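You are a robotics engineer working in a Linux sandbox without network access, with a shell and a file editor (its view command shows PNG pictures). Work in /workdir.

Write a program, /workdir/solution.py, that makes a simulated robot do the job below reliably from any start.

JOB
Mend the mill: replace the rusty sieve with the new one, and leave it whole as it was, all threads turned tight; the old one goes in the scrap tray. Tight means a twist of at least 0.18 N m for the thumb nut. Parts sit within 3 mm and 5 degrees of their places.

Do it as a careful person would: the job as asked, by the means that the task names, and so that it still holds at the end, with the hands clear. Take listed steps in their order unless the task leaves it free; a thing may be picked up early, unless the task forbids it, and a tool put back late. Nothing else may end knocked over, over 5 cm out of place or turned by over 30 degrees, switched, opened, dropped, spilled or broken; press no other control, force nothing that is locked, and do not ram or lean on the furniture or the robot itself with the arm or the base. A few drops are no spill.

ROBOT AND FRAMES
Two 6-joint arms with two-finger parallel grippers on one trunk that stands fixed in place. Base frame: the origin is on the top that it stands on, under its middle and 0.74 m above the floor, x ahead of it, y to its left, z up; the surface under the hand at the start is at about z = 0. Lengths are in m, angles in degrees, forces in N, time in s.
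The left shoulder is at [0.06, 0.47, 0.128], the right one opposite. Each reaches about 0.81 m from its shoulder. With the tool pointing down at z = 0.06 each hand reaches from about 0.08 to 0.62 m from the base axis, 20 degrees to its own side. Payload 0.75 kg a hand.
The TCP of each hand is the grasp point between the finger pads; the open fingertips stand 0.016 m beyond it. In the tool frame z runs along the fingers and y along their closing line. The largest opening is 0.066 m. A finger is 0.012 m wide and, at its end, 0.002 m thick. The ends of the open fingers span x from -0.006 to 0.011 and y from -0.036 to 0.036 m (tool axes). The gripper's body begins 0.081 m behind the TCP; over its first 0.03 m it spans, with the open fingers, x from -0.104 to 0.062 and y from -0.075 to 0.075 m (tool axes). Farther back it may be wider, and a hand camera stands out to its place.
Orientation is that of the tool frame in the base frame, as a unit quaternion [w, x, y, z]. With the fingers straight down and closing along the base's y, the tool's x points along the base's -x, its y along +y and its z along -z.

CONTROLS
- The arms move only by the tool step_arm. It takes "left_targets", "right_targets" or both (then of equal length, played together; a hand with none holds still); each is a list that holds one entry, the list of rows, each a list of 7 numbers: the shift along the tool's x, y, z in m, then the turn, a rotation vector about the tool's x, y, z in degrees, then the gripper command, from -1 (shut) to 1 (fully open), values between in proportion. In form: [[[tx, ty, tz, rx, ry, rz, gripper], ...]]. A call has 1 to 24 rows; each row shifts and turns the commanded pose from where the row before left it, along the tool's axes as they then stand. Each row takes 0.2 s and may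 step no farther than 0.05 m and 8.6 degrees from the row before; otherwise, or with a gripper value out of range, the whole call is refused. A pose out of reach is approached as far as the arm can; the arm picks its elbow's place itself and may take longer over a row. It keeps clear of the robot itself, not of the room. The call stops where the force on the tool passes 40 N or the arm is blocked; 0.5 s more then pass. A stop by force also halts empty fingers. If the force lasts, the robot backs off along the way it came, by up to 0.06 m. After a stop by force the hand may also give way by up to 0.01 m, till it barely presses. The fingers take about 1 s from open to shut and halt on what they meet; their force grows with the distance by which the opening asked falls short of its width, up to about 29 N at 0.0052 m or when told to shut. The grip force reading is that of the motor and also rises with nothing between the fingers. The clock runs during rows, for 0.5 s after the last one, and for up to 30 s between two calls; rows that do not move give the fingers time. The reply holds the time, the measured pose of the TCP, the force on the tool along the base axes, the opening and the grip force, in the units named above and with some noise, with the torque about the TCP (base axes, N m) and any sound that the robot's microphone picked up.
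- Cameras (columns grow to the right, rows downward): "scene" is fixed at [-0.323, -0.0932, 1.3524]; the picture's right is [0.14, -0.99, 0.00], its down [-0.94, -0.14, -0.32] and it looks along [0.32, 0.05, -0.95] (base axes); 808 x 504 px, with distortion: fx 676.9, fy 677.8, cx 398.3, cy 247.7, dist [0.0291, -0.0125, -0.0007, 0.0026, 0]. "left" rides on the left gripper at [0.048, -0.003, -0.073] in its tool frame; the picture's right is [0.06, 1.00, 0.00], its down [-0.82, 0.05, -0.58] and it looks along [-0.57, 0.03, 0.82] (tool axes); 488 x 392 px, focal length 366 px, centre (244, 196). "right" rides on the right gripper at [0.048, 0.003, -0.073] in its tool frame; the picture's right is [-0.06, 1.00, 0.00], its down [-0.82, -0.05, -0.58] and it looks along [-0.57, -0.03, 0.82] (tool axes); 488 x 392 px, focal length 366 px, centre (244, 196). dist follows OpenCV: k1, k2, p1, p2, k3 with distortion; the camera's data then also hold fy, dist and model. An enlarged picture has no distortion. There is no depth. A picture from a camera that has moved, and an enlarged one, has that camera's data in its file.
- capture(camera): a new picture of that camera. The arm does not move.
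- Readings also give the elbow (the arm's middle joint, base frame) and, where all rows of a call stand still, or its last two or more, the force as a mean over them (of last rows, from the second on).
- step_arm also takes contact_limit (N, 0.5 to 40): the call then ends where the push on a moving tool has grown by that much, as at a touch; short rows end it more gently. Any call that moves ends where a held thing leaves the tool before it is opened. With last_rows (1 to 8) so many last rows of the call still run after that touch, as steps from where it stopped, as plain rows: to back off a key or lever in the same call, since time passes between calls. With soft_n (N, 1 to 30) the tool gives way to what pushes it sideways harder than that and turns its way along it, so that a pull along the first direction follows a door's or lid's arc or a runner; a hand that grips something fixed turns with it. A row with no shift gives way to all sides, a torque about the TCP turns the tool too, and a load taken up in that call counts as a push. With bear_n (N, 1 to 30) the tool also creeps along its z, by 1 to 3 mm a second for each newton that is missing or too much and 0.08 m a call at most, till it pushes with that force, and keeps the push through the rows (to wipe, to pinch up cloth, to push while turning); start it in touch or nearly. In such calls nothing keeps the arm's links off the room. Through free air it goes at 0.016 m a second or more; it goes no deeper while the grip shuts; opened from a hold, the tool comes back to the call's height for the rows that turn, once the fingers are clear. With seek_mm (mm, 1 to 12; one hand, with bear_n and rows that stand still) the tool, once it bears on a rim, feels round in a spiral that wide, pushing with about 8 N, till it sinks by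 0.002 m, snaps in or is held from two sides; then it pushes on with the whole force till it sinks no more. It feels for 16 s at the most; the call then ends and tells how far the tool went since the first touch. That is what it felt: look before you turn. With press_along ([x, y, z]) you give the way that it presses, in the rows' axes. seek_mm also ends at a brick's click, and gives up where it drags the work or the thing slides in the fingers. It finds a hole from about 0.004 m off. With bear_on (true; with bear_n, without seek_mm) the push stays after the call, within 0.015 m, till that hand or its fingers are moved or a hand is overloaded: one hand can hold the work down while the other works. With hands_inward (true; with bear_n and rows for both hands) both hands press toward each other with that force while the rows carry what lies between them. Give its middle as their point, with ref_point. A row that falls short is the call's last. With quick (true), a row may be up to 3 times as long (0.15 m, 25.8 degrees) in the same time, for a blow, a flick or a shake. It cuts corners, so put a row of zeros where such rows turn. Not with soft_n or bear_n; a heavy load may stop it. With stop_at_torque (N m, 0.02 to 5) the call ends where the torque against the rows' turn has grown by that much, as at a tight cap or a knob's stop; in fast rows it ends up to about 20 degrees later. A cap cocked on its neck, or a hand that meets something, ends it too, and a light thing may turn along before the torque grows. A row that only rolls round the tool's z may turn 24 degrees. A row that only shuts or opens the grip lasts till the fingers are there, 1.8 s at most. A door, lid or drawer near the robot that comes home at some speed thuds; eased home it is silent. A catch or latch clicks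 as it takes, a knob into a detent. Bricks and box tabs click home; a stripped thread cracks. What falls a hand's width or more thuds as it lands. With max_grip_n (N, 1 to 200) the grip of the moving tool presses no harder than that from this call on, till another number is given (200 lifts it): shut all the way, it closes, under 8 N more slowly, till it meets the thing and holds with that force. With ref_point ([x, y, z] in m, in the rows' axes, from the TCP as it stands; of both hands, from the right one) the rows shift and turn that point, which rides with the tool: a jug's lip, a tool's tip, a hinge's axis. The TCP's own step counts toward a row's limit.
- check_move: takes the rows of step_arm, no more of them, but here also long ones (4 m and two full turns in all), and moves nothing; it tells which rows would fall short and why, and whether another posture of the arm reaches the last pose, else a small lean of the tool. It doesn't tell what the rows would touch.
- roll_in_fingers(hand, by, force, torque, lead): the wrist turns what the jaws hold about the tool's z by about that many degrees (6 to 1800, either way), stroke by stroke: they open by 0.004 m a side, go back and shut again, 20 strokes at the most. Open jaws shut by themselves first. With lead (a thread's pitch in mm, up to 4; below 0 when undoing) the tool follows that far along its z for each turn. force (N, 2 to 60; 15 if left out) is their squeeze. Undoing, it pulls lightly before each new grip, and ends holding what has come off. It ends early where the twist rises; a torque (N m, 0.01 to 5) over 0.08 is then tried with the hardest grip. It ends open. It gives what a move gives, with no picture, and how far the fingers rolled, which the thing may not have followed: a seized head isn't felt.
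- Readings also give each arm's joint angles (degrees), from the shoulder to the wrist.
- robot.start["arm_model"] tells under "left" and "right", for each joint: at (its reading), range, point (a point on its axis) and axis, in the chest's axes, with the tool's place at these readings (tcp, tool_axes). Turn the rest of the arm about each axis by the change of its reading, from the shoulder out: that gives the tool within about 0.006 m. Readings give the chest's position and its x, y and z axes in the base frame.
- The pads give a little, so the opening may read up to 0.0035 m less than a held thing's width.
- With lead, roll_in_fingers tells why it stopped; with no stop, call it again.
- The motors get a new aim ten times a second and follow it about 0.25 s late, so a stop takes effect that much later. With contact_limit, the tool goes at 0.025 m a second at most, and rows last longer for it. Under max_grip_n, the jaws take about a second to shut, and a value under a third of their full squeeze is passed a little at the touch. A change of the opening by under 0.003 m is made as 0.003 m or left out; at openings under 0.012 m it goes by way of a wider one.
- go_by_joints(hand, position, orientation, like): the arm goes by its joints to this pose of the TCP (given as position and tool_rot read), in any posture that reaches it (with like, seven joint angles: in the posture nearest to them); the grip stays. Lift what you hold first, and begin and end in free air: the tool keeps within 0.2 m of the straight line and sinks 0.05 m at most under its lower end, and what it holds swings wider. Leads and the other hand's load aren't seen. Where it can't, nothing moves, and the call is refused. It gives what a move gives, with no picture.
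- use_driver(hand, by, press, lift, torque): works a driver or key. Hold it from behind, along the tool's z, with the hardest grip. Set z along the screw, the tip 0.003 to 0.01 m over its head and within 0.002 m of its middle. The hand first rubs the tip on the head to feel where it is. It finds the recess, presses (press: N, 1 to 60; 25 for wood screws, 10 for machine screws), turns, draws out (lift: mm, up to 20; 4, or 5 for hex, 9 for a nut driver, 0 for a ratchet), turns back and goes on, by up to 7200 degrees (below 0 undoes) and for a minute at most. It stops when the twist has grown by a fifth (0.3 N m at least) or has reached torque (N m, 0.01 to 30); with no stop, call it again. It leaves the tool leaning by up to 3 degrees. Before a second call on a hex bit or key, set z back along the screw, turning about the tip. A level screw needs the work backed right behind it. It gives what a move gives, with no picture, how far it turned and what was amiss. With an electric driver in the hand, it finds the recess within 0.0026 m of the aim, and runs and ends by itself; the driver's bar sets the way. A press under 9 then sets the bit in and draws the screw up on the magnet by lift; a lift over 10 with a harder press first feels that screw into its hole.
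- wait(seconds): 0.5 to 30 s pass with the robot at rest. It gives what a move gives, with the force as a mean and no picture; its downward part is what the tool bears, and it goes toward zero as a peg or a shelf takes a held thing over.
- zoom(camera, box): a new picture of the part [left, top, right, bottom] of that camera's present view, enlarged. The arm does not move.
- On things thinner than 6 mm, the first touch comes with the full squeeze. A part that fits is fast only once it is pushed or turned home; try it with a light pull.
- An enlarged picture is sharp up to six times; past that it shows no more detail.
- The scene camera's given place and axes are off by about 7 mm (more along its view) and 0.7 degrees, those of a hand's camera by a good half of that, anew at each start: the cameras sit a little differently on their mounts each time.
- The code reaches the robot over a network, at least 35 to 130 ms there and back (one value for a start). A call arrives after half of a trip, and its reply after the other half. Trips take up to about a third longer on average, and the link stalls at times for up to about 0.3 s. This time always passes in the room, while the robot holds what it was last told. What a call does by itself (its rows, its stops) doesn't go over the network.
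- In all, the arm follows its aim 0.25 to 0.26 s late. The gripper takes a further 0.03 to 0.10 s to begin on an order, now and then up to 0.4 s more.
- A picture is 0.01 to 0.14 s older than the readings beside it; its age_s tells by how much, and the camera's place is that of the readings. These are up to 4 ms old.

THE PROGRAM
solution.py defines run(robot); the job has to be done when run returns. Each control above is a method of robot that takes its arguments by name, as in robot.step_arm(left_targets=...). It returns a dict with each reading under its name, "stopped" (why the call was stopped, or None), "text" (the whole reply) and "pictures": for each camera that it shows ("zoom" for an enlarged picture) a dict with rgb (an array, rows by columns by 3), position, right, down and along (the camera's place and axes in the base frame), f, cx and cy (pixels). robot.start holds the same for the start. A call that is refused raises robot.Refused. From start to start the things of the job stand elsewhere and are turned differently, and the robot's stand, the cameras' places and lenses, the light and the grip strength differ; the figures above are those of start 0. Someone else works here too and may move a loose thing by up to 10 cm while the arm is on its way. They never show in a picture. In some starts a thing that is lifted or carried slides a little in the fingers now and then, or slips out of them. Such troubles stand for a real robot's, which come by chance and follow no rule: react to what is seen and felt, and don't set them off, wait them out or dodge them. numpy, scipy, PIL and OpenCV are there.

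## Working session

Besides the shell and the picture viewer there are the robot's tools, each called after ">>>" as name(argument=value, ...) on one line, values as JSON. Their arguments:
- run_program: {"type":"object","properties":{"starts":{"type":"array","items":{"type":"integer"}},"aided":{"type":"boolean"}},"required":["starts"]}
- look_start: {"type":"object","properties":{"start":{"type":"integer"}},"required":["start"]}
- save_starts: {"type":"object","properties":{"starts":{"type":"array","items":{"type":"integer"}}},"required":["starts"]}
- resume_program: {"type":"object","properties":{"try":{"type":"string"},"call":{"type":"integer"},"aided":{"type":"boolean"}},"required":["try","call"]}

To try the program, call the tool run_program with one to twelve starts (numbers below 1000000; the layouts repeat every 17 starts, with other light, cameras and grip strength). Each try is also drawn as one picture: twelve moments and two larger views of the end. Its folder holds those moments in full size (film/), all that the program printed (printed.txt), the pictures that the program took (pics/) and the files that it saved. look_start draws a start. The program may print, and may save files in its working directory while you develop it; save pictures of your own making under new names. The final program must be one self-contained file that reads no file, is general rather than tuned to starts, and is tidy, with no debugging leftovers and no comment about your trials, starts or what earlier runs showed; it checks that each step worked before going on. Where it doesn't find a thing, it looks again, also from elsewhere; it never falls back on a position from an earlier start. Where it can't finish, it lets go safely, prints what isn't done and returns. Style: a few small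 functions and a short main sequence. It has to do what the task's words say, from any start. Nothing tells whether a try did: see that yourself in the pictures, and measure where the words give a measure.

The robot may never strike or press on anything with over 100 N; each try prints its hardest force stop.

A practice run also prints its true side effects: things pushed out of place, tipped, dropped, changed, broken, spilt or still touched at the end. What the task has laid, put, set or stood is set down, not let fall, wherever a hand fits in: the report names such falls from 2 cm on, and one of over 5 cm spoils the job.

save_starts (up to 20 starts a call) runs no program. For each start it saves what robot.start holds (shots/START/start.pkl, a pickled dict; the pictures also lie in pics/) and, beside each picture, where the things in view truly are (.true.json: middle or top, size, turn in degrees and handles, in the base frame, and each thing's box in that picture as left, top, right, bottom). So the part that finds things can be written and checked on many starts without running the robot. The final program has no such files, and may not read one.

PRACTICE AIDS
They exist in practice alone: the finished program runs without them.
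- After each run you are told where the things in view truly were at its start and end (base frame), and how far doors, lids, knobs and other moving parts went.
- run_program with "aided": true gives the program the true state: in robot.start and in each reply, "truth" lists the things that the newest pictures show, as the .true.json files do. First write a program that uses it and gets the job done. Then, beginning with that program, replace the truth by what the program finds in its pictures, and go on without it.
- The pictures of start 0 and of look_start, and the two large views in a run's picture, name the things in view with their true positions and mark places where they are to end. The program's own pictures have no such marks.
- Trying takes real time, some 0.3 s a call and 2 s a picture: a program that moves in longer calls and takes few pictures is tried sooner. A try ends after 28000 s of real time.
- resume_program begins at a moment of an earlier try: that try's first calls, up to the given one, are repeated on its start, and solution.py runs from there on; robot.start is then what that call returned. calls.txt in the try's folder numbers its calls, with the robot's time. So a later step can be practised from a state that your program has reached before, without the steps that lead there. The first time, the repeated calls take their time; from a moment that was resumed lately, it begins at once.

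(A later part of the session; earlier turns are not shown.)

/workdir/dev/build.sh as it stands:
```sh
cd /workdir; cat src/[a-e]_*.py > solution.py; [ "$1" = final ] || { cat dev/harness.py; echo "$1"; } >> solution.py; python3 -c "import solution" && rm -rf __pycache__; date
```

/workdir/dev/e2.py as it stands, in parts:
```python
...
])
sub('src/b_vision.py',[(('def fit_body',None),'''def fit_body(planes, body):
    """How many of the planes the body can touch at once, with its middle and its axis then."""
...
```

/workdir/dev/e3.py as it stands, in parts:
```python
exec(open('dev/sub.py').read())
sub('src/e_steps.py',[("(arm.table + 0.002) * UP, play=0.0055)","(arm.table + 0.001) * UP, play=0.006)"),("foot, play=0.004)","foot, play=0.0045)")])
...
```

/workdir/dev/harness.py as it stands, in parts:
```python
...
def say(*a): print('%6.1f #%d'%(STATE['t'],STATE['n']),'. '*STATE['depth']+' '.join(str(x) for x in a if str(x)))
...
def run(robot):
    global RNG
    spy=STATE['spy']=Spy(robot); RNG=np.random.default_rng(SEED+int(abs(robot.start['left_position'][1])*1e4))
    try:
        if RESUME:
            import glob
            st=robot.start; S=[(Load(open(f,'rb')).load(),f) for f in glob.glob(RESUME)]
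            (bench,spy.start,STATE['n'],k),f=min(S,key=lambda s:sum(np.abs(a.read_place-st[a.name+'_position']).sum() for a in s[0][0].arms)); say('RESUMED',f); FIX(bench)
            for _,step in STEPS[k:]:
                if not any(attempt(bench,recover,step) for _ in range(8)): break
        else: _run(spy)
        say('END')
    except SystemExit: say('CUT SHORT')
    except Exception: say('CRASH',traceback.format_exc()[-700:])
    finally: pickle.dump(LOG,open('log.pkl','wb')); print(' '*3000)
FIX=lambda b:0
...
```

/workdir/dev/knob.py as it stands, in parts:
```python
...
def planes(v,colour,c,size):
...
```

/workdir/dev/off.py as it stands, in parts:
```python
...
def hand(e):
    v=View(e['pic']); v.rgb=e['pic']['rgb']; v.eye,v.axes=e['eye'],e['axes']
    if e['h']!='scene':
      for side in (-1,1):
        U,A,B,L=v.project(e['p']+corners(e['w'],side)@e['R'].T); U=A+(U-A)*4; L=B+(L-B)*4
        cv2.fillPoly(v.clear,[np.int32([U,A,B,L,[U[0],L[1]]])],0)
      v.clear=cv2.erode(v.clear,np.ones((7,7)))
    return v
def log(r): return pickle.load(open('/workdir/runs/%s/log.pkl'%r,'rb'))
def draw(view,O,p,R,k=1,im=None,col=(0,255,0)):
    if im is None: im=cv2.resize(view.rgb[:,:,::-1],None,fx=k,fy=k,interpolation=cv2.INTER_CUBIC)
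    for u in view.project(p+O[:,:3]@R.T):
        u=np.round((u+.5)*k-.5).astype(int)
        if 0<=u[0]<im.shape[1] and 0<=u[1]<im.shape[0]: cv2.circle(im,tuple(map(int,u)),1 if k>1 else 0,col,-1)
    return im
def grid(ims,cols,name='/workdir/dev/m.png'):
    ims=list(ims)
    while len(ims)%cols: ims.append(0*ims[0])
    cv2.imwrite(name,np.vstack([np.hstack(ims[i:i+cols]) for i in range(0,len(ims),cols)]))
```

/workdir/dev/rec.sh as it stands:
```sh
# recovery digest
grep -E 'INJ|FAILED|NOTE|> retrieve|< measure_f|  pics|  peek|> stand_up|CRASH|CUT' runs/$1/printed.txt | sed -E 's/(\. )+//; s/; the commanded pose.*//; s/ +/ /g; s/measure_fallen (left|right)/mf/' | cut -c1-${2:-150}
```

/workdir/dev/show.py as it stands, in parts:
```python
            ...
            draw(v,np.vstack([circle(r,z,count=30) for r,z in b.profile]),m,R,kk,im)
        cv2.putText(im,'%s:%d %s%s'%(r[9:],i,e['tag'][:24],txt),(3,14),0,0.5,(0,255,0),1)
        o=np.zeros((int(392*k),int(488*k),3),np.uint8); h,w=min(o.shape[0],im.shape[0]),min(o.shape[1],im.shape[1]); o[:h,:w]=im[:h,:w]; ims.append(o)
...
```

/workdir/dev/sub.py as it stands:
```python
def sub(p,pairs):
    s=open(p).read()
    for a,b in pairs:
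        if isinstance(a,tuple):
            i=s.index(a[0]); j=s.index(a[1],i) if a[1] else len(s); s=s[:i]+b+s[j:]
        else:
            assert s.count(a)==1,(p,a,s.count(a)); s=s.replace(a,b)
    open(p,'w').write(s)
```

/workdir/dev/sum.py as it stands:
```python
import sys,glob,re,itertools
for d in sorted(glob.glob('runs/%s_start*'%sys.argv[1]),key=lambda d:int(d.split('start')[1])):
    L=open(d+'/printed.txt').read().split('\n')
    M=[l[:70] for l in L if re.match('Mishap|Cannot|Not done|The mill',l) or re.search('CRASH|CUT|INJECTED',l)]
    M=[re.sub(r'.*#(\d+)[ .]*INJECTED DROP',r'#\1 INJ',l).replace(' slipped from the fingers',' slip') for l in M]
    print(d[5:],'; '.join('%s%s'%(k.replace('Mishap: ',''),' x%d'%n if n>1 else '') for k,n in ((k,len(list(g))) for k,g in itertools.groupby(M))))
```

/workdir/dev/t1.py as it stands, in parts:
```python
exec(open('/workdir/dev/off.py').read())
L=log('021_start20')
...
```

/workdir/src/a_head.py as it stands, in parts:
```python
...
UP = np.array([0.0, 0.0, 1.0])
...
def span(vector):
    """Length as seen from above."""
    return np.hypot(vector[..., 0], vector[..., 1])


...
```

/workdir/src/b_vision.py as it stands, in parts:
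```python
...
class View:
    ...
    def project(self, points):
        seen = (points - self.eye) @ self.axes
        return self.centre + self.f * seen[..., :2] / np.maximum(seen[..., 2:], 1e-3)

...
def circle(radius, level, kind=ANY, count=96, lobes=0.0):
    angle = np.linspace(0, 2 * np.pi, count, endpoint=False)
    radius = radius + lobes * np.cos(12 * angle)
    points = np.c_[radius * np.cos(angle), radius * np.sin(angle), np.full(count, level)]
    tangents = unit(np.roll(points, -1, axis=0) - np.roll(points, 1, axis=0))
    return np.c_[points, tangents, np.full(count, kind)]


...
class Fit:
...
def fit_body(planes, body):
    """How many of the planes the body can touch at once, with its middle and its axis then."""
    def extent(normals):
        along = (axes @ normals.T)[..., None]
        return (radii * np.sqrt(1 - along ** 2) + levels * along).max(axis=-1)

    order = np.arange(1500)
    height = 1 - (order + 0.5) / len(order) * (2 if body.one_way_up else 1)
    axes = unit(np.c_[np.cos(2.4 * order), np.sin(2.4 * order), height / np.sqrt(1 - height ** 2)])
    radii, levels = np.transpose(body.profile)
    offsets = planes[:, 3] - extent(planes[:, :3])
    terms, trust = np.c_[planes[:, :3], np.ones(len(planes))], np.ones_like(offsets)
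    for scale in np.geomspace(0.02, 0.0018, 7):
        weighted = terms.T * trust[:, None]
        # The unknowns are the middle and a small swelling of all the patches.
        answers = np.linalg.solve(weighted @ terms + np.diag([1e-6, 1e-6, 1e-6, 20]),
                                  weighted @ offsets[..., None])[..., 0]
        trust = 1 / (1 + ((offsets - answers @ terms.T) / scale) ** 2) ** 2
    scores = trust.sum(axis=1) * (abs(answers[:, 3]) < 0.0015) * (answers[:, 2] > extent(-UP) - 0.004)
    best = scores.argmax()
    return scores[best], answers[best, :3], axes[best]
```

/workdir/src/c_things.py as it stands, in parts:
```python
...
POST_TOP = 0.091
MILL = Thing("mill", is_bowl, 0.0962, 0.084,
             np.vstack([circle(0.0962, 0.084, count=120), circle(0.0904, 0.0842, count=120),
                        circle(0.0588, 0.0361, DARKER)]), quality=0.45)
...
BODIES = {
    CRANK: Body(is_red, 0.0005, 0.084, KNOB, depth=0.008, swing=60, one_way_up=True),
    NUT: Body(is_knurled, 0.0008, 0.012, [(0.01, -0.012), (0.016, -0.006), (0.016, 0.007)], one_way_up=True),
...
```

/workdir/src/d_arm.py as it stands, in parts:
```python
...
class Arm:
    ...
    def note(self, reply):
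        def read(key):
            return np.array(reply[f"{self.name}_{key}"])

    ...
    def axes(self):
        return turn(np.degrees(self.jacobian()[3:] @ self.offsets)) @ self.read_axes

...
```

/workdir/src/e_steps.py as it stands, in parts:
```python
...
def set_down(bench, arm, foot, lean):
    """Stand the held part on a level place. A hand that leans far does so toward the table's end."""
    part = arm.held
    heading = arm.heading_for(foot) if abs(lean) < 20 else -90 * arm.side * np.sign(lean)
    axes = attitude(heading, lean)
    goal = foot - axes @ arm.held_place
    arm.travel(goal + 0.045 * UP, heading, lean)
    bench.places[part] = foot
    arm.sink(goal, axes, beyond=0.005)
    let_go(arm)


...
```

View /workdir/dev/m.png

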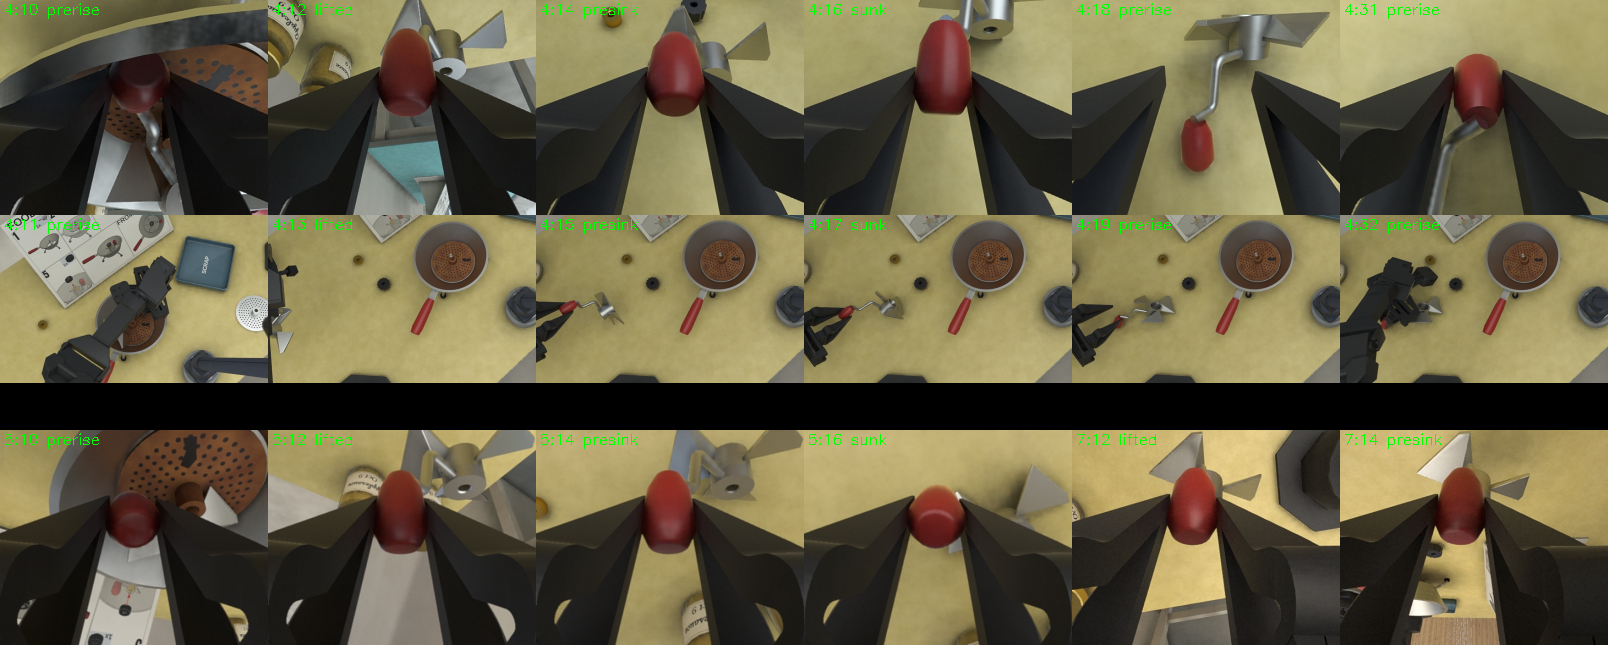

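```bash
cd /workdir && python3 - <<'EOF'
exec(open('dev/sub.py').read())
sub('src/b_vision.py',[(('''    def extent(normals):''','''    order = np.arange(1500)'''),''),
('''    offsets = planes[:, 3] - extent(planes[:, :3])
''','''    along = (axes @ planes[:, :3].T)[..., None]
    offsets = planes[:, 3] - (radii * np.sqrt(1 - along ** 2) + levels * along).max(axis=2)
'''),
('''    scores = trust.sum(axis=1) * (abs(answers[:, 3]) < 0.0015) * (answers[:, 2] > extent(-UP) - 0.004)
''','''    foot_levels = answers[:, 2] - body.level * (axes[:, 2] - span(axes) / 2)
    scores = trust.sum(axis=1) * (abs(answers[:, 3]) < 0.0015) * (foot_levels > -0.004)
''')])
sub('dev/harness.py',[("say('RESUMED',f); FIX(bench)","""say('RESUMED',f); FIX(bench)
            for a in bench.arms:
                if np.abs(a.read_place-st[a.name+'_position']).sum()>0.002: a.note(st); a.aim_place,a.aim_axes,a.grip=a.read_place,a.read_axes,float(np.clip(a.width/0.033-1,-1,1))""")])
EOF
sh dev/build.sh "PEEK=1; LASTSTEP=1; MAXTRIES=2; MAXPICS=70; RESUME='/workdir/runs/023_start4/state_3*.pkl'"; tail -3 runs/027_start4/calls.txt | cut -c1-100; grep -n '^42[0-6]' runs/027_start4/calls.txt | cut -c1-100
```

```text
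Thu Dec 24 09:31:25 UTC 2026
470 480.1 s step_arm
471 481.2 s step_arm
472 483.4 s step_arm
420:420 422.6 s capture
421:421 422.7 s zoom
422:422 423.9 s step_arm
423:423 425.1 s step_arm
424:424 426.1 s step_arm
425:425 427.2 s step_arm
426:426 430.2 s step_arm
```

>>> resume_program(try="027_start4", call=425, aided=true)

```text
start 4: the program ran to its end; ended at 553 s after 114 calls; force stops 0; side effects: none; picture: runs/030_start4/film.png
truly, at the start (base frame, m): food mill bowl middle [0.21, 0.118, 0.046], turned -88.0 degrees; new sieve middle [0.021, -0.238, 0.012], turned -76.0 degrees; paddle crank middle [0.207, 0.056, 0.088], turned -108.0 degrees; thumb nut middle [0.213, 0.069, 0.091], turned -88.0 degrees; rusty sieve middle [0.213, 0.069, 0.048], turned -88.0 degrees; scrap top [0.234, -0.237, 0.004], turned -54.0 degrees; food mill leaflet middle [0.494, -0.037, 0.133], turned -91.0 degrees; scrap tray middle [0.234, -0.237, 0.011], turned -54.0 degrees
truly, at the end (base frame, m): food mill bowl middle [0.213, 0.111, 0.046], turned -88.0 degrees; new sieve middle [0.021, -0.238, 0.012], turned -76.0 degrees; paddle crank middle [0.361, 0.363, 0.048], turned 132.0 degrees; brass collar middle [0.4, 0.25, 0.006], turned -53.0 degrees; thumb nut middle [0.294, 0.237, 0.01], turned -94.0 degrees; rusty sieve middle [0.215, 0.061, 0.048], turned -88.0 degrees; scrap top [0.234, -0.237, 0.004], turned -54.0 degrees; canning jar middle [0.54, 0.47, 0.059], turned -76.0 degrees; scrap tray middle [0.234, -0.237, 0.011], turned -54.0 degrees; food mill leaflet middle [0.494, -0.037, 0.133], turned -91.0 degrees
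```

```bash
cd /workdir; sh dev/rec.sh 030_start4
```

```text
 432.0 #355 > retrieve crank
 444.6 #369 pics 2 .. {'centre': [0.294, 0.373, 0.013], 'yaw': 43.0, 'tilt': 135}
 462.1 #383 pics 8 .. {'centre': [0.294, 0.373, 0.013], 'yaw': 43.0, 'tilt': 135}
 475.1 #393 < mf crank [319.6 426.1 50. ] 0.33 = [325.1 434.5 12.4] [ -57.4 532.2 -844.7]
 475.1 #393 pics 13 .. {'centre': [0.294, 0.373, 0.013], 'yaw': 43.0, 'tilt': 135}
 487.6 #402 < mf crank [325.1 434.5 12.4] 0.22 = [324.8 434.1 13.9] [-112.8 590.2 -799.3]
 487.6 #402 pics 17 .. {'centre': [0.294, 0.373, 0.013], 'yaw': 43.0, 'tilt': 135}
 487.6 #402 > stand_up left crank [324.8 434.1 13.9] [-112.8 590.2 -799.3]
 507.5 #420 peek prerise 21 w 0.0226 {'centre': [0.294, 0.373, 0.013], 'yaw': 42.0, 'tilt': 135}
 514.0 #427 peek lifted 23 w 0.0229 {'centre': [0.287, 0.398, 0.203], 'yaw': -24.0, 'tilt': 54}
 522.8 #434 peek presink 25 w 0.0226 {'centre': [0.361, 0.366, 0.102], 'yaw': 132.0, 'tilt': 1}
 532.7 #447 peek sunk 27 w 0.0226 {'centre': [0.361, 0.365, 0.049], 'yaw': 132.0, 'tilt': 2}
 534.6 #451 peek prerise 29 w 0.0418 {'centre': [0.361, 0.363, 0.048], 'yaw': 132.0, 'tilt': 0}
 538.0 #454 > retrieve crank
 553.0 #467 CUT SHORT
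```

```bash
cd /workdir && sed -i 's/depth=0.008, swing=60/depth=0.008, swing=10/' src/c_things.py && sed -i 's/arm.travel(goal + 0.045 \* UP, heading, lean)/arm.travel(goal + 0.06 * UP, heading, lean)/' src/e_steps.py && sh dev/build.sh "CHANCE={('crank',False):1,('rusty sieve',True):1,('new sieve',False):1}; MAXTRIES=7; MAXPICS=290"
```

```text
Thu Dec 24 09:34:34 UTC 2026
```

>>> run_program(starts=[1,5,6,7,9,10], aided=true)

```text
start 1: the program ran to its end; ended at 771 s after 694 calls; force stops 0; side effects: fm sieve old was dropped, not set down; picture: runs/031_start1/film.png
truly, at the start (base frame, m): food mill bowl middle [0.2, -0.124, 0.046], turned 99.0 degrees; new sieve middle [0.277, 0.17, 0.012], turned 75.0 degrees; paddle crank middle [0.197, -0.062, 0.088], turned 79.0 degrees; thumb nut middle [0.192, -0.076, 0.091], turned 99.0 degrees; rusty sieve middle [0.192, -0.076, 0.048], turned 99.0 degrees; scrap top [0.043, 0.176, 0.004], turned 86.0 degrees; scrap tray middle [0.043, 0.176, 0.011], turned 86.0 degrees
truly, at the end (base frame, m): food mill bowl middle [0.201, -0.123, 0.046], turned 99.0 degrees; new sieve middle [0.277, 0.17, 0.012], turned 75.0 degrees; paddle crank middle [0.1, -0.207, 0.048], turned 81.0 degrees; brass collar middle [0.281, -0.335, 0.006], turned 52.0 degrees; thumb nut middle [0.2, -0.264, 0.01], turned 36.0 degrees; rusty sieve middle [0.114, 0.007, 0.056], turned 50.0 degrees; scrap top [0.043, 0.176, 0.004], turned 86.0 degrees; scrap tray middle [0.043, 0.176, 0.011], turned 86.0 degrees

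start 5: the program ran to its end; ended at 1327 s after 1153 calls; force stops 0; side effects: none; picture: runs/031_start5/film.png
truly, at the start (base frame, m): food mill bowl middle [0.19, 0.113, 0.046], turned -100.0 degrees; new sieve middle [0.034, -0.176, 0.012], turned -125.0 degrees; paddle crank middle [0.174, 0.053, 0.088], turned -120.0 degrees; thumb nut middle [0.182, 0.064, 0.091], turned -100.0 degrees; rusty sieve middle [0.182, 0.064, 0.048], turned -100.0 degrees; scrap top [0.241, -0.196, 0.004], turned -63.0 degrees; food mill leaflet middle [0.473, -0.013, 0.133], turned -89.0 degrees; scrap tray middle [0.241, -0.196, 0.011], turned -63.0 degrees
truly, at the end (base frame, m): food mill bowl middle [0.192, 0.11, 0.046], turned -99.0 degrees; new sieve middle [0.186, 0.061, 0.048], turned -82.0 degrees; paddle crank middle [0.178, 0.05, 0.088], turned -118.0 degrees; brass collar middle [0.186, 0.061, 0.076], turned -96.0 degrees; thumb nut middle [0.186, 0.062, 0.091], turned -21.0 degrees; rusty sieve middle [0.244, -0.196, 0.016], turned -116.0 degrees; scrap top [0.241, -0.196, 0.004], turned -63.0 degrees; scrap tray middle [0.241, -0.196, 0.011], turned -63.0 degrees

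start 6: the program ran to its end; ended at 1152 s after 998 calls; force stops 0; side effects: none; picture: runs/031_start6/film.png
truly, at the start (base frame, m): food mill bowl middle [0.201, 0.096, 0.046], turned -111.0 degrees; new sieve middle [0.026, -0.171, 0.012], turned -88.0 degrees; paddle crank middle [0.174, 0.04, 0.088], turned -131.0 degrees; thumb nut middle [0.185, 0.049, 0.091], turned -111.0 degrees; rusty sieve middle [0.185, 0.049, 0.048], turned -111.0 degrees; scrap top [0.213, -0.194, 0.004], turned -97.0 degrees; food mill leaflet middle [0.478, 0.065, 0.133], turned -85.0 degrees; scrap tray middle [0.213, -0.194, 0.011], turned -97.0 degrees; canning jar middle [0.54, 0.47, 0.059], turned -76.0 degrees
truly, at the end (base frame, m): food mill bowl middle [0.203, 0.088, 0.046], turned -112.0 degrees; new sieve middle [0.185, 0.042, 0.048], turned -40.0 degrees; paddle crank middle [0.174, 0.032, 0.088], turned -133.0 degrees; brass collar middle [0.185, 0.041, 0.076], turned -99.0 degrees; thumb nut middle [0.185, 0.042, 0.091], turned 7.0 degrees; rusty sieve middle [0.216, -0.192, 0.016], turned -52.0 degrees; scrap top [0.213, -0.194, 0.004], turned -97.0 degrees; scrap tray middle [0.213, -0.194, 0.011], turned -97.0 degrees

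start 7: the program ran to its end; ended at 888 s after 842 calls; force stops 0; side effects: fm sieve old was dropped, not set down; picture: runs/031_start7/film.png
truly, at the start (base frame, m): food mill bowl middle [0.19, 0.076, 0.046], turned -101.0 degrees; new sieve middle [0.02, -0.232, 0.012], turned -75.0 degrees; paddle crank middle [0.174, 0.016, 0.088], turned -121.0 degrees; thumb nut middle [0.182, 0.027, 0.091], turned -101.0 degrees; rusty sieve middle [0.182, 0.027, 0.048], turned -101.0 degrees; scrap top [0.207, -0.268, 0.004], turned -94.0 degrees; food mill leaflet middle [0.471, 0.029, 0.133], turned -83.0 degrees; scrap tray middle [0.207, -0.268, 0.011], turned -94.0 degrees
truly, at the end (base frame, m): food mill bowl middle [0.191, 0.068, 0.046], turned -99.0 degrees; new sieve middle [0.02, -0.232, 0.012], turned -75.0 degrees; paddle crank middle [0.364, 0.414, 0.048], turned -33.0 degrees; brass collar middle [0.271, 0.302, 0.006], turned -64.0 degrees; thumb nut middle [0.256, 0.199, 0.01], turned -55.0 degrees; rusty sieve middle [0.219, -0.135, 0.012], turned 77.0 degrees; scrap top [0.205, -0.278, 0.004], turned -90.0 degrees; scrap tray middle [0.205, -0.278, 0.011], turned -90.0 degrees; canning jar middle [0.51, 0.58, 0.059], turned -101.0 degrees; canning jar middle [0.54, 0.47, 0.059], turned -76.0 degrees

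start 9: the program ran to its end; ended at 1169 s after 1033 calls; force stops 0; side effects: none; picture: runs/031_start9/film.png
truly, at the start (base frame, m): food mill bowl middle [0.18, 0.14, 0.046], turned -83.0 degrees; new sieve middle [0.012, -0.18, 0.012], turned -96.0 degrees; paddle crank middle [0.182, 0.078, 0.088], turned -103.0 degrees; brass collar middle [0.187, 0.091, 0.076], turned -83.0 degrees; thumb nut middle [0.187, 0.091, 0.091], turned -83.0 degrees; rusty sieve middle [0.187, 0.091, 0.048], turned -83.0 degrees; scrap top [0.219, -0.243, 0.004], turned -113.0 degrees; food mill leaflet middle [0.468, 0.115, 0.133], turned -93.0 degrees; scrap tray middle [0.219, -0.243, 0.011], turned -113.0 degrees; canning jar middle [0.54, 0.47, 0.059], turned -76.0 degrees
truly, at the end (base frame, m): food mill bowl middle [0.181, 0.135, 0.046], turned -82.0 degrees; new sieve middle [0.189, 0.087, 0.048], turned -82.0 degrees; paddle crank middle [0.156, 0.265, 0.01], turned 171.0 degrees; brass collar middle [0.311, 0.345, 0.006], turned -48.0 degrees; thumb nut middle [0.236, 0.27, 0.01], turned 60.0 degrees; rusty sieve middle [0.22, -0.24, 0.016], turned -58.0 degrees; scrap top [0.219, -0.243, 0.004], turned -113.0 degrees; scrap tray middle [0.219, -0.243, 0.011], turned -113.0 degrees; food mill leaflet middle [0.471, 0.105, 0.133], turned -94.0 degrees

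start 10: the program ran to its end; ended at 1287 s after 1235 calls; force stops 0; side effects: fm crank is still touched; picture: runs/031_start10/film.png
truly, at the start (base frame, m): food mill bowl middle [0.163, 0.092, 0.046], turned -92.0 degrees; new sieve middle [0.005, -0.152, 0.012], turned -91.0 degrees; paddle crank middle [0.156, 0.03, 0.088], turned -112.0 degrees; thumb nut middle [0.163, 0.042, 0.091], turned -92.0 degrees; rusty sieve middle [0.163, 0.042, 0.048], turned -92.0 degrees; scrap top [0.21, -0.209, 0.004], turned -83.0 degrees; food mill leaflet middle [0.448, -0.065, 0.133], turned -97.0 degrees; scrap tray middle [0.21, -0.209, 0.011], turned -83.0 degrees
truly, at the end (base frame, m): food mill bowl middle [0.163, 0.09, 0.046], turned -91.0 degrees; new sieve middle [0.164, 0.04, 0.048], turned -31.0 degrees; paddle crank middle [0.153, 0.024, 0.147], turned -113.0 degrees; brass collar middle [0.325, 0.225, 0.006], turned -58.0 degrees; thumb nut middle [0.217, 0.22, 0.01], turned -104.0 degrees; rusty sieve middle [0.214, -0.208, 0.016], turned -98.0 degrees; scrap top [0.21, -0.209, 0.004], turned -83.0 degrees; scrap tray middle [0.21, -0.209, 0.011], turned -83.0 degrees; food mill leaflet middle [0.448, -0.065, 0.133], turned -97.0 degrees
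```

```bash
cd /workdir; python3 dev/sum.py 031 | cut -c1-600
```

```text
031_start1 #342 INJ rusty sieve 0.147; the rusty sieve slip.; the rusty sieve was not found.; there is no room for the rusty sieve.; the rusty sieve was not found. x3; there is no room for the rusty sieve.; the rusty sieve was not found.;  771.2 #694 CUT SHORT
031_start5 #349 INJ rusty sieve 0.123; the rusty sieve slip.; #567 INJ new sieve 0.117; the new sieve slip.; #672 INJ crank 0.149; the crank slip.; the fingers missed the crank.; The mill is mended.
031_start6 #357 INJ rusty sieve 0.165; the rusty sieve slip.; #519 INJ new sieve 0.121; the new sieve slip.; the new sieve is not where it was.; #663 INJ crank 0.090; the crank slip.; The mill is mended.
031_start7 #385 INJ rusty sieve 0.142; the rusty sieve slip.; the rusty sieve was not found. x7;  888.2 #842 CUT SHORT
031_start9 #374 INJ rusty sieve 0.106; the rusty sieve slip.; the left hand does not get to its place. x2; #672 INJ new sieve 0.143; the new sieve slip.; #781 INJ crank 0.083; the crank slip.; the fingers missed the crank. x3; 1169.3 #1033 CUT SHORT
031_start10 #389 INJ rusty sieve 0.080; the rusty sieve slip.; #604 INJ new sieve 0.164; the new sieve slip.; the crank slip.; the crank has shifted in the fingers. x4; the left hand does not get to its place.; 1287.2 #1235 CUT SHORT
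```

```bash
cd /workdir && for r in 1 7; do echo $r; sh dev/rec.sh 031_start$r 130 | head -14; done; for r in 5 9; do echo $r; sh dev/rec.sh 031_start$r 130 | grep -v ' 0.33 =' | grep -v retrieve | awk '/pics/{if(p==$7$8$9)next; p=$7$8$9}1'; done
```

```text
1
 370.7 #342 INJECTED DROP rusty sieve 0.147
 374.4 #344 FAILED the rusty sieve slipped from the fingers
 378.3 #346 > retrieve rusty sieve
 395.4 #360 pics 73 .. {'centre': [0.114, 0.007, 0.056], 'yaw': 50.0, 'tilt': 79}
 430.7 #396 FAILED the rusty sieve was not found
 433.7 #397 > retrieve rusty sieve
 448.6 #410 pics 97 .. {'centre': [0.114, 0.007, 0.056], 'yaw': 50.0, 'tilt': 79}
 474.2 #431 < mf rusty sieve [145.2 -37.4 50. ] 0.33 = [116.8 9.9 59.4] [-594.8 784.2 177. ]
 474.2 #431 pics 107 .. {'centre': [0.114, 0.007, 0.056], 'yaw': 50.0, 'tilt': 79}
 485.7 #440 < mf rusty sieve [116.8 9.9 59.4] 0.22 = [114.8 11.6 62.2] [-594.8 784.2 177. ]
 485.7 #440 pics 111 .. {'centre': [0.114, 0.007, 0.056], 'yaw': 50.0, 'tilt': 79}
 485.7 #440 > stand_up right rusty sieve [114.8 11.6 62.2] [-594.8 784.2 177. ]
 485.7 #440 FAILED there is no room for the rusty sieve
 489.6 #441 > retrieve rusty sieve
7
 401.4 #385 INJECTED DROP rusty sieve 0.142
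 405.1 #387 FAILED the rusty sieve slipped from the fingers
 408.0 #389 > retrieve rusty sieve
 421.0 #404 pics 74 .. {'centre': [0.219, -0.135, 0.012], 'yaw': 77.0, 'tilt': 180}
 443.6 #420 pics 80 .. {'centre': [0.219, -0.135, 0.012], 'yaw': 77.0, 'tilt': 180}
 476.8 #455 FAILED the rusty sieve was not found
 479.8 #456 > retrieve rusty sieve
 491.4 #470 pics 103 .. {'centre': [0.219, -0.135, 0.012], 'yaw': 77.0, 'tilt': 180}
 512.0 #485 pics 109 .. {'centre': [0.219, -0.135, 0.012], 'yaw': 77.0, 'tilt': 180}
 545.0 #520 FAILED the rusty sieve was not found
 548.1 #521 > retrieve rusty sieve
 559.3 #534 pics 132 .. {'centre': [0.219, -0.135, 0.012], 'yaw': 77.0, 'tilt': 180}
 579.9 #549 pics 138 .. {'centre': [0.219, -0.135, 0.012], 'yaw': 77.0, 'tilt': 180}
 613.4 #584 FAILED the rusty sieve was not found
5
 380.0 #349 INJECTED DROP rusty sieve 0.123
 383.6 #351 FAILED the rusty sieve slipped from the fingers
 399.5 #366 pics 73 .. {'centre': [0.201, -0.011, 0.096], 'yaw': -106.0, 'tilt': 0}
 411.8 #376 < mf rusty sieve [197.7 -13.4 101. ] 0.22 = [198.7 -14.2 100.8] [ 25.8 0. 999.7]
 411.8 #376 > stand_up left rusty sieve [198.7 -14.2 100.8] [ 25.8 0. 999.7]
 624.9 #567 INJECTED DROP new sieve 0.117
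 628.7 #569 FAILED the new sieve slipped from the fingers
 744.1 #672 INJECTED DROP crank 0.149
 748.5 #674 FAILED the crank slipped from the fingers
 771.3 #692 pics 128 .. {'centre': [0.223, 0.214, 0.048], 'yaw': -66.0, 'tilt': 0}
 796.8 #711 < mf crank [244.7 161.3 84.3] 0.22 = [245.9 160.8 84.8] [ 7.1 -81.3 996.7]
 796.8 #711 > stand_up left crank [245.9 160.8 84.8] [ 7.1 -81.3 996.7]
 858.7 #763 pics 143 .. {'centre': [0.376, 0.471, 0.048], 'yaw': -132.0, 'tilt': 0}
 871.7 #772 < mf crank [339.9 427.4 85.2] 0.22 = [340.1 426.7 85.9] [-46.6 42.7 998. ]
 871.7 #772 > stand_up left crank [340.1 426.7 85.9] [-46.6 42.7 998. ]
 929.9 #821 pics 154 .. {'centre': [0.387, 0.403, 0.048], 'yaw': 149.0, 'tilt': 0}
 943.0 #830 < mf crank [339.3 427.2 84.9] 0.22 = [339. 426.9 85.8] [-46.6 42.7 998. ]
 943.0 #830 > stand_up left crank [339. 426.9 85.8] [-46.6 42.7 998. ]
 957.4 #843 FAILED the fingers missed the crank
1312.0 #1141 NOTE ['stopped in row 13 (left hand): the torque grew by the amount asked
9
 401.8 #374 INJECTED DROP rusty sieve 0.106
 406.0 #376 FAILED the rusty sieve slipped from the fingers
 421.7 #390 pics 74 .. {'centre': [0.193, 0.011, 0.096], 'yaw': -87.0, 'tilt': 0}
 434.1 #399 < mf rusty sieve [197.3 11.9 102.3] 0.22 = [197.9 10.8 101.3] [ 25.8 0. 999.7]
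 434.1 #399 > stand_up left rusty sieve [197.9 10.8 101.3] [ 25.8 0. 999.7]
 516.0 #467 FAILED the left hand does not get to its place
 558.6 #504 FAILED the left hand does not get to its place
 741.5 #672 INJECTED DROP new sieve 0.143
 745.6 #674 FAILED the new sieve slipped from the fingers
 865.6 #781 INJECTED DROP crank 0.083
 870.4 #783 FAILED the crank slipped from the fingers
 891.1 #798 pics 149 .. {'centre': [0.156, 0.265, 0.01], 'yaw': 171.0, 'tilt': 135}
 932.8 #828 < mf crank [104.9 294.5 14.6] 0.22 = [104.7 295. 15.8] [-245.4 572.9 -782. ]
 932.8 #828 > stand_up left crank [104.7 295. 15.8] [-245.4 572.9 -782. ]
 966.3 #863 FAILED the fingers missed the crank
1033.7 #913 < mf crank [104.9 294.8 14.5] 0.22 = [104.7 295.1 15.3] [-245.4 572.9 -782. ]
1033.7 #913 > stand_up left crank [104.7 295.1 15.3] [-245.4 572.9 -782. ]
1067.5 #948 FAILED the fingers missed the crank
1135.3 #998 < mf crank [104.8 294.9 14.8] 0.22 = [104.8 295.1 15.5] [-245.4 572.9 -782. ]
1135.3 #998 > stand_up left crank [104.8 295.1 15.5] [-245.4 572.9 -782. ]
1169.3 #1033 FAILED the fingers missed the crank
1169.3 #1033 CUT SHORT
```

```bash
cd /workdir && f() { sed -E 's/(\. )+//; s/ +/ /g' | cut -c1-${1:-170}; }; echo 10; grep -B1 -E 'FAILED the (crank has|left hand)' runs/031_start10/printed.txt | grep -v -- '^--' | f 300; echo 5; sed -n '/#674 .*FAILED/,/#843/p' runs/031_start5/printed.txt | grep -E '(find_in|fit_thing) crank' | f; echo 9; grep -m1 -B9 'left hand does not' runs/031_start9/printed.txt | f 400;  echo 6; grep -m1 -B22 'not where' runs/031_start6/printed.txt | grep -E 'new sieve' | f
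```

```text
10
 830.4 #792 < fit_thing crank [156.7 32.2 98.2] = Fit([160.3 33.8 97. ] tilt 0.8 q 0.18 seen 0.83) pic 139 true [157 8 60] yaw -107.0 tilt 31
 830.4 #792 FAILED the crank has shifted in the fingers
 927.2 #884 < fit_thing crank [158.3 33.8 101.8] = Fit([158.1 30.8 100.8] tilt 1.4 q 0.17 seen 0.78) pic 153 true [159 11 67] yaw -103.0 tilt 31
 927.2 #884 FAILED the crank has shifted in the fingers
1020.0 #971 < fit_thing crank [157.8 31.9 99.2] = Fit([157.8 30.5 99.2] tilt 0.8 q 0.18 seen 0.76) pic 167 true [159 8 60] yaw -103.0 tilt 32
1020.0 #971 FAILED the crank has shifted in the fingers
1113.2 #1059 < fit_thing crank [158.3 29.9 101.3] = Fit([161.4 31.5 100.3] tilt 0.2 q 0.17 seen 0.80) pic 181 true [159 6 63] yaw -104.0 tilt 31
1113.2 #1059 FAILED the crank has shifted in the fingers
1278.2 #1223 < sink left [153.9 35.3 132.8] = None 0.2,-1.0,7.0|-3,1 -0.0,0.6,4.7|5,2 -0.2,0.8,4.5|10,-0 -0.7,1.1,4.6|11,-0 0.3,-0.2,1.4|7,-4 0.5,-2.0,1.5|10,4 0.2,-0.7,-1.8|9,3
1287.2 #1235 FAILED the left hand does not get to its place
5
 758.5 #681 < fit_thing crank [182.2 60.9 37.1] = Fit([180.5 60.3 36.7] tilt 0.0 q 0.43 seen 1.00) pic 126 true [223 214 0] yaw -66.0 tilt 0
 762.8 #684 < find_in crank -0.0006725 = None pic 127 true [223 214 0] yaw -66.0 tilt 0
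 843.6 #752 < fit_thing crank [182.3 60.8 37.1] = Fit([180.7 60.1 36.6] tilt 0.0 q 0.49 seen 1.00) pic 141 true [376 471 0] yaw -132.0 tilt 0
 847.9 #755 < find_in crank -0.0006725 = None pic 142 true [376 471 0] yaw -132.0 tilt 0
 915.5 #811 < fit_thing crank [182. 60.6 37. ] = Fit([180.5 60.2 36.8] tilt 0.0 q 0.48 seen 1.00) pic 152 true [387 403 0] yaw 149.0 tilt 0
 919.0 #813 < find_in crank -0.0006725 = None pic 153 true [387 403 0] yaw 149.0 tilt 0
9
 500.8 #453 < fit_thing mill [193.9 84.9 -0.1] = Fit([192.8 84.8 -0.6] tilt 0.1 q 0.93 seen 0.40) pic 88 true [181 135 0] yaw -82.0 tilt 0
 500.8 #453 < mill_stands left = True
 500.8 #453 > pick left rusty sieve
 500.8 #453 > locate left rusty sieve
 505.1 #456 < find_in rusty sieve -6.135e-05 = Fit([489.4 408.2 -0.6] tilt 0.5 q 0.82 seen 1.00) pic 89 true [484 405 0] yaw 14.0 tilt 0
 507.3 #459 < find_in rusty sieve -6.135e-05 = Fit([489.1 406.2 -1.3] tilt 0.2 q 0.80 seen 1.00) pic 90 true [484 405 0] yaw 14.0 tilt 0
 507.3 #459 < locate left rusty sieve = [489.1 406.2 -1.3]
 512.3 #464 < fit_thing rusty sieve [489.1 406.2 -1.3] = Fit([489.9 404.8 -1.8] tilt 0.5 q 0.92 seen 0.62) pic 91 true [484 405 0] yaw 14.0 tilt 0
 516.0 #467 < sink left [492.3 404.4 24.2] = None 1.3,-0.6,29.7|10,5 1.3,0.1,20.4|13,13 3.4,0.2,19.7|22,22
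 516.0 #467 FAILED the left hand does not get to its place
6
 584.1 #524 > stands_at left new sieve [181.9 42.9 35.2]
 584.1 #525 < fit_thing new sieve [181.9 42.9 35.2] = Fit([180.2 49.8 45.6] tilt 0.2 q 0.79 seen 1.00) pic 105 true [ 95 -73 0] yaw -73.0 tilt 0
 584.1 #525 < stands_at left new sieve [181.9 42.9 35.2] = False
 593.3 #530 < find_in new sieve -0.002691 = Fit([104.3 -75.4 -1. ] tilt 0.3 q 0.87 seen 1.00) pic 106 true [ 95 -73 0] yaw -73.0 tilt 0
 596.2 #533 < find_in new sieve -0.002691 = Fit([103.1 -75.7 -1.6] tilt 0.4 q 0.91 seen 1.00) pic 107 true [ 95 -73 0] yaw -73.0 tilt 0
 596.2 #533 > stands_at right new sieve [103.1 -75.7 -1.7]
 596.2 #534 < fit_thing new sieve [103.1 -75.7 -1.7] = Fit([103.1 -75.6 -1.5] tilt 0.3 q 0.91 seen 1.00) pic 108 true [ 95 -73 0] yaw -73.0 tilt 0
 596.2 #534 < stands_at right new sieve [103.1 -75.7 -1.7] = True
 596.2 #534 > put_on new sieve
 602.4 #540 > pick right new sieve
 602.4 #540 > locate right new sieve
 605.8 #543 < find_in new sieve -0.002691 = Fit([102.4 -75.8 -1.4] tilt 0.5 q 0.86 seen 1.00) pic 111 true [ 95 -73 0] yaw -73.0 tilt 0
 608.8 #546 < find_in new sieve -0.002691 = Fit([103.2 -75.8 -1.5] tilt 0.5 q 0.90 seen 1.00) pic 112 true [ 95 -73 0] yaw -73.0 tilt 0
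 608.8 #546 < locate right new sieve = [103.2 -75.8 -1.5]
 614.1 #551 < fit_thing new sieve [103.2 -75.8 -1.5] = Fit([101.6 -75.7 -1.5] tilt 0.1 q 0.05 seen 0.61) pic 113 true [ 54 -122 0] yaw -73.0 tilt 0
 614.1 #551 FAILED the new sieve is not where it was
```

```bash
cd /workdir && python3 dev/show.py 3 1 031_10:138,139,152 031_5:127,142,153;  sed -n '/#752 /,/#792/p' runs/031_start10/printed.txt | sed -E 's/(\. )+//; s/ +/ /g' | cut -c1-260 | tail -9; grep -B5 'FAILED the crank slipped' runs/031_start10/printed.txt | sed -E 's/(\. )+//; s/ +/ /g' | cut -c1-260
```

```text
 812.5 #773 hold [ 2.9 -0. 39.1] -> [ 3. -0.3 36.9] w 0.0311 tilt [0.3 0.3 0. ]
 812.5 #773 > mill_stands left
 812.5 #774 < fit_thing mill [155. 36.8 -1.4] = Fit([156.9 39.1 -1.2] tilt 0.1 q 0.69 seen 0.18) pic 138 true [163 90 0] yaw -91.0 tilt 0
 812.5 #774 < mill_stands left = True
 819.0 #781 < sink left [155.3 33.8 131. ] = None 1.0,-1.5,20.0|-3,4 -0.5,0.9,8.4|-2,2 -0.2,0.4,4.2|5,1 -0.1,0.1,3.7|8,3 -0.1,-0.5,1.9|10,4 -0.0,-0.8,0.9|11,5 -0.2,-0.3,0.0|10,2
 821.2 #784 < sink left [155.3 33.8 123. ] = None 0.2,0.1,4.7|9,4 0.5,0.3,2.4|9,4 0.3,0.8,0.5|10,5
 824.7 #787 < sink left [155.3 33.8 74. ] = None 0.1,-0.7,38.1|11,5 1.1,-1.4,29.9|15,11 2.1,-3.3,26.8|24,23
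 830.4 #791 < rise left 0.03621 = None -1.2,1.8,-31.1|1,-3 -1.8,-0.1,-23.9|-12,-10 -0.0,-0.5,-13.2|-11,-9 0.0,-0.1,-1.9|-12,-9
 830.4 #792 < fit_thing crank [156.7 32.2 98.2] = Fit([160.3 33.8 97. ] tilt 0.8 q 0.18 seen 0.83) pic 139 true [157 8 60] yaw -107.0 tilt 31
 741.0 #705 < fit_thing crank [289.7 363.8 -0.5] = Fit([289.5 364.7 -1.2] tilt 0.1 q 0.93 seen 1.00) pic 125 true [306 353 0] yaw -47.0 tilt 0
 746.6 #711 < sink left [291.7 363.6 37.8] = None 1.6,-0.2,23.1|5,7 0.4,0.5,12.9|5,8 -0.5,0.4,5.5|6,6 0.5,-0.1,3.7|6,6 0.9,-0.1,1.4|6,7 1.5,-0.4,0.0|8,8
 752.2 #717 < rise left 0.012 = None -1.0,0.5,-1.4|3,1 -2.4,1.4,-2.0|-1,-5 -0.8,0.5,-0.6|1,-3 -0.6,0.4,-0.3|1,-5 -0.9,-0.4,-1.7|-5,-11
 752.2 #717 > slip_on left -89.51
 753.8 #718 NOTE ['stopped in row 2 (left hand): the held thing left the tool; the commanded pose is now the measured one']
 753.8 #718 FAILED the crank slipped from the fingers
```

View /workdir/dev/m.png

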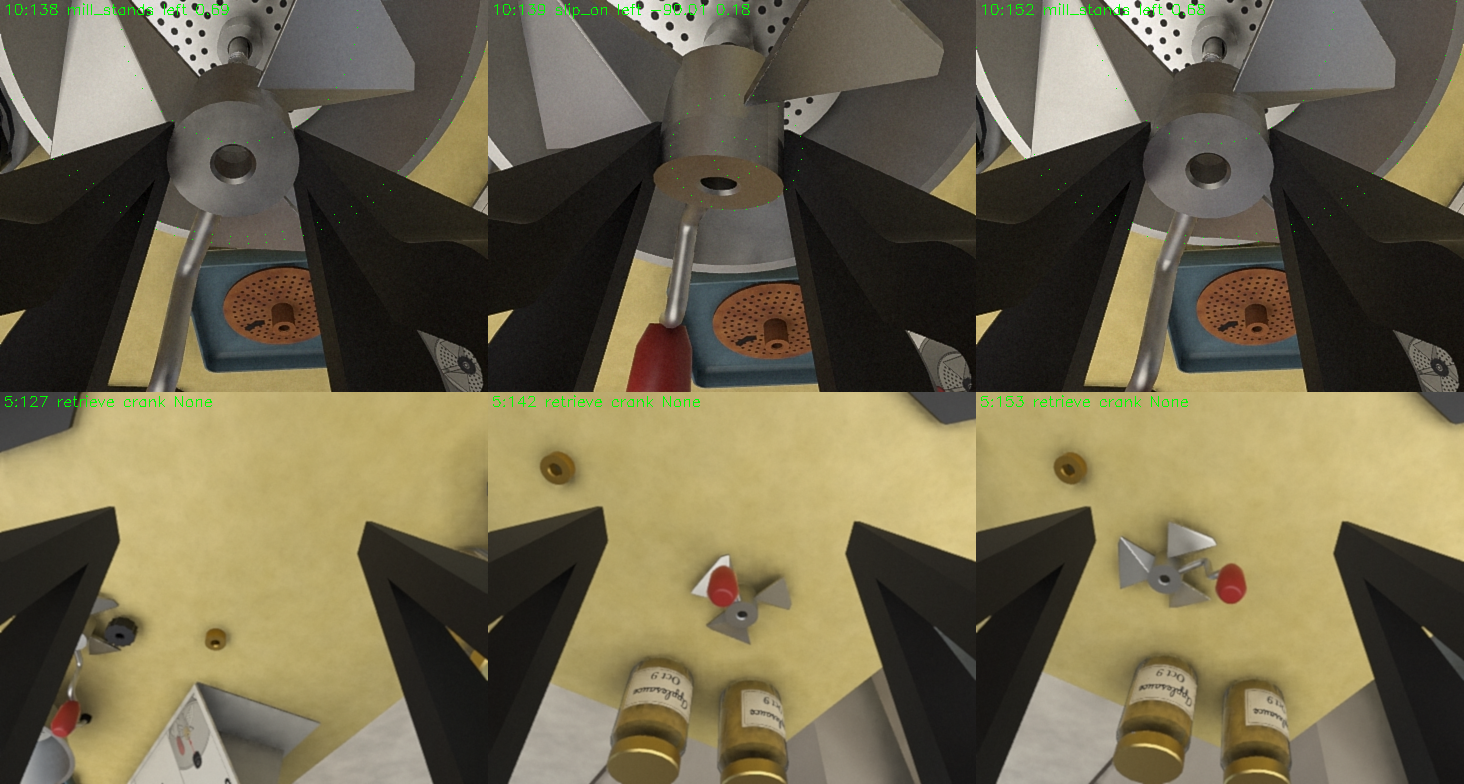

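```bash
cd /workdir && cat > dev/post.py <<'EOF'
exec(open('/workdir/dev/off.py').read())
ims=[]
for r in ('031_start10','031_start5','031_start6','022_start1','022_start21','022_start30'):
    L=log(r)
    for i,e in enumerate(L):
        if e['tag'].startswith('mill_stands') and L[i-1]['tag'].startswith('slip_on') and 'sieve' not in L[i-1]['fits'][0][0]:
            v=hand(e); p,R,q=e['fits'][0][1]; m=p+MILL.face*(R[:,2]-UP)
            k=4; im=draw(v,np.vstack([circle(0.004,POST_TOP,count=16),circle(0.0105,0.0605,count=30)]),m,np.eye(3),k)
            u=np.int32(v.project(m+POST_TOP*UP)*k); im=cv2.copyMakeBorder(im,200,200,200,200,0)[u[1]+80:u[1]+280,u[0]+100:u[0]+300].copy()
            cv2.putText(im,'%s:%d %s'%(r[9:],i,L[i-1]['fits'][0][0]),(3,14),0,0.5,(0,0,255),1); ims.append(im)
grid(ims,7)
EOF
python3 dev/post.py
```

```text
(no output)
```

View /workdir/dev/m.png

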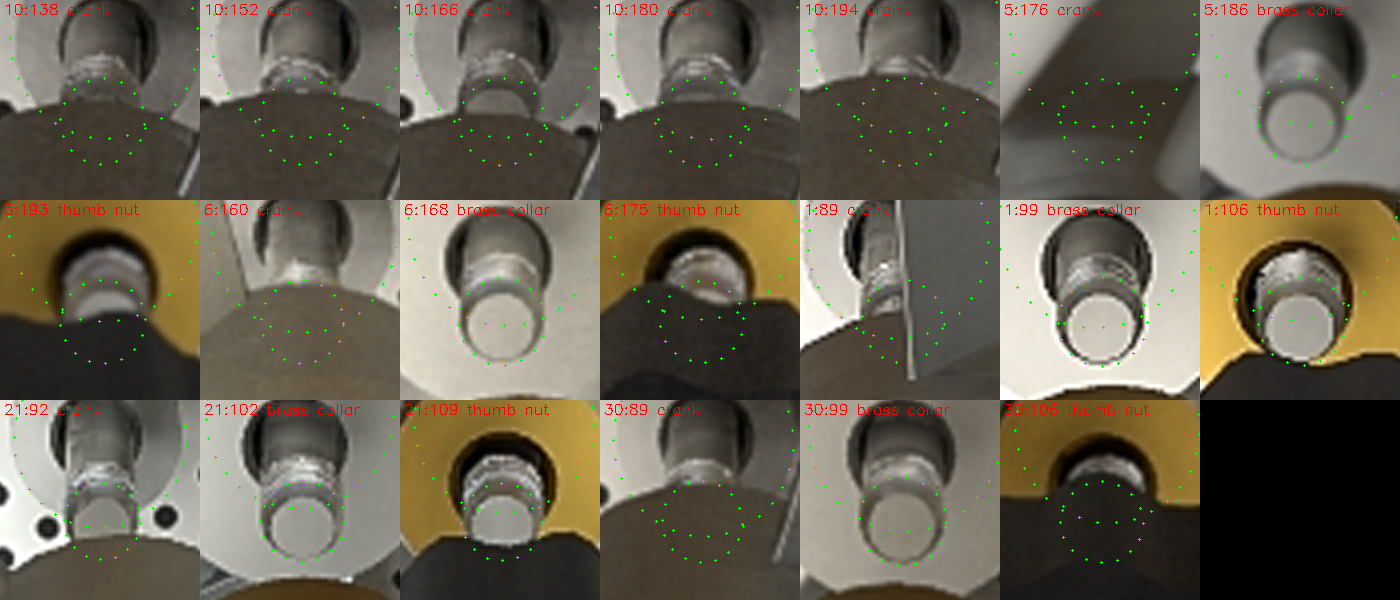

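```bash
cd /workdir && cat > solution.py <<'EOF'
import numpy as np, cv2
def run(robot):
    ims=[]
    for k in range(8):
        r=robot.capture(camera='left'); ims.append(cv2.resize(r['pictures']['left']['rgb'][:,:,::-1],None,fx=.75,fy=.75))
        print([(t['name'][:6],t['centre'],t['tilt']) for t in r['truth'] if t['name'][:4] in ('padd','food','new ')])
        r=robot.step_arm(left_targets=[[[0,0,0.006 if k<6 else -0.025,0,0,0,-1]]]); print(r['left_position'],r['left_contact_force'],r['left_gripper_width'])
    cv2.imwrite('m.png',np.vstack([np.hstack(ims[:4]),np.hstack(ims[4:])]))
EOF
```

```text
(no output)
```

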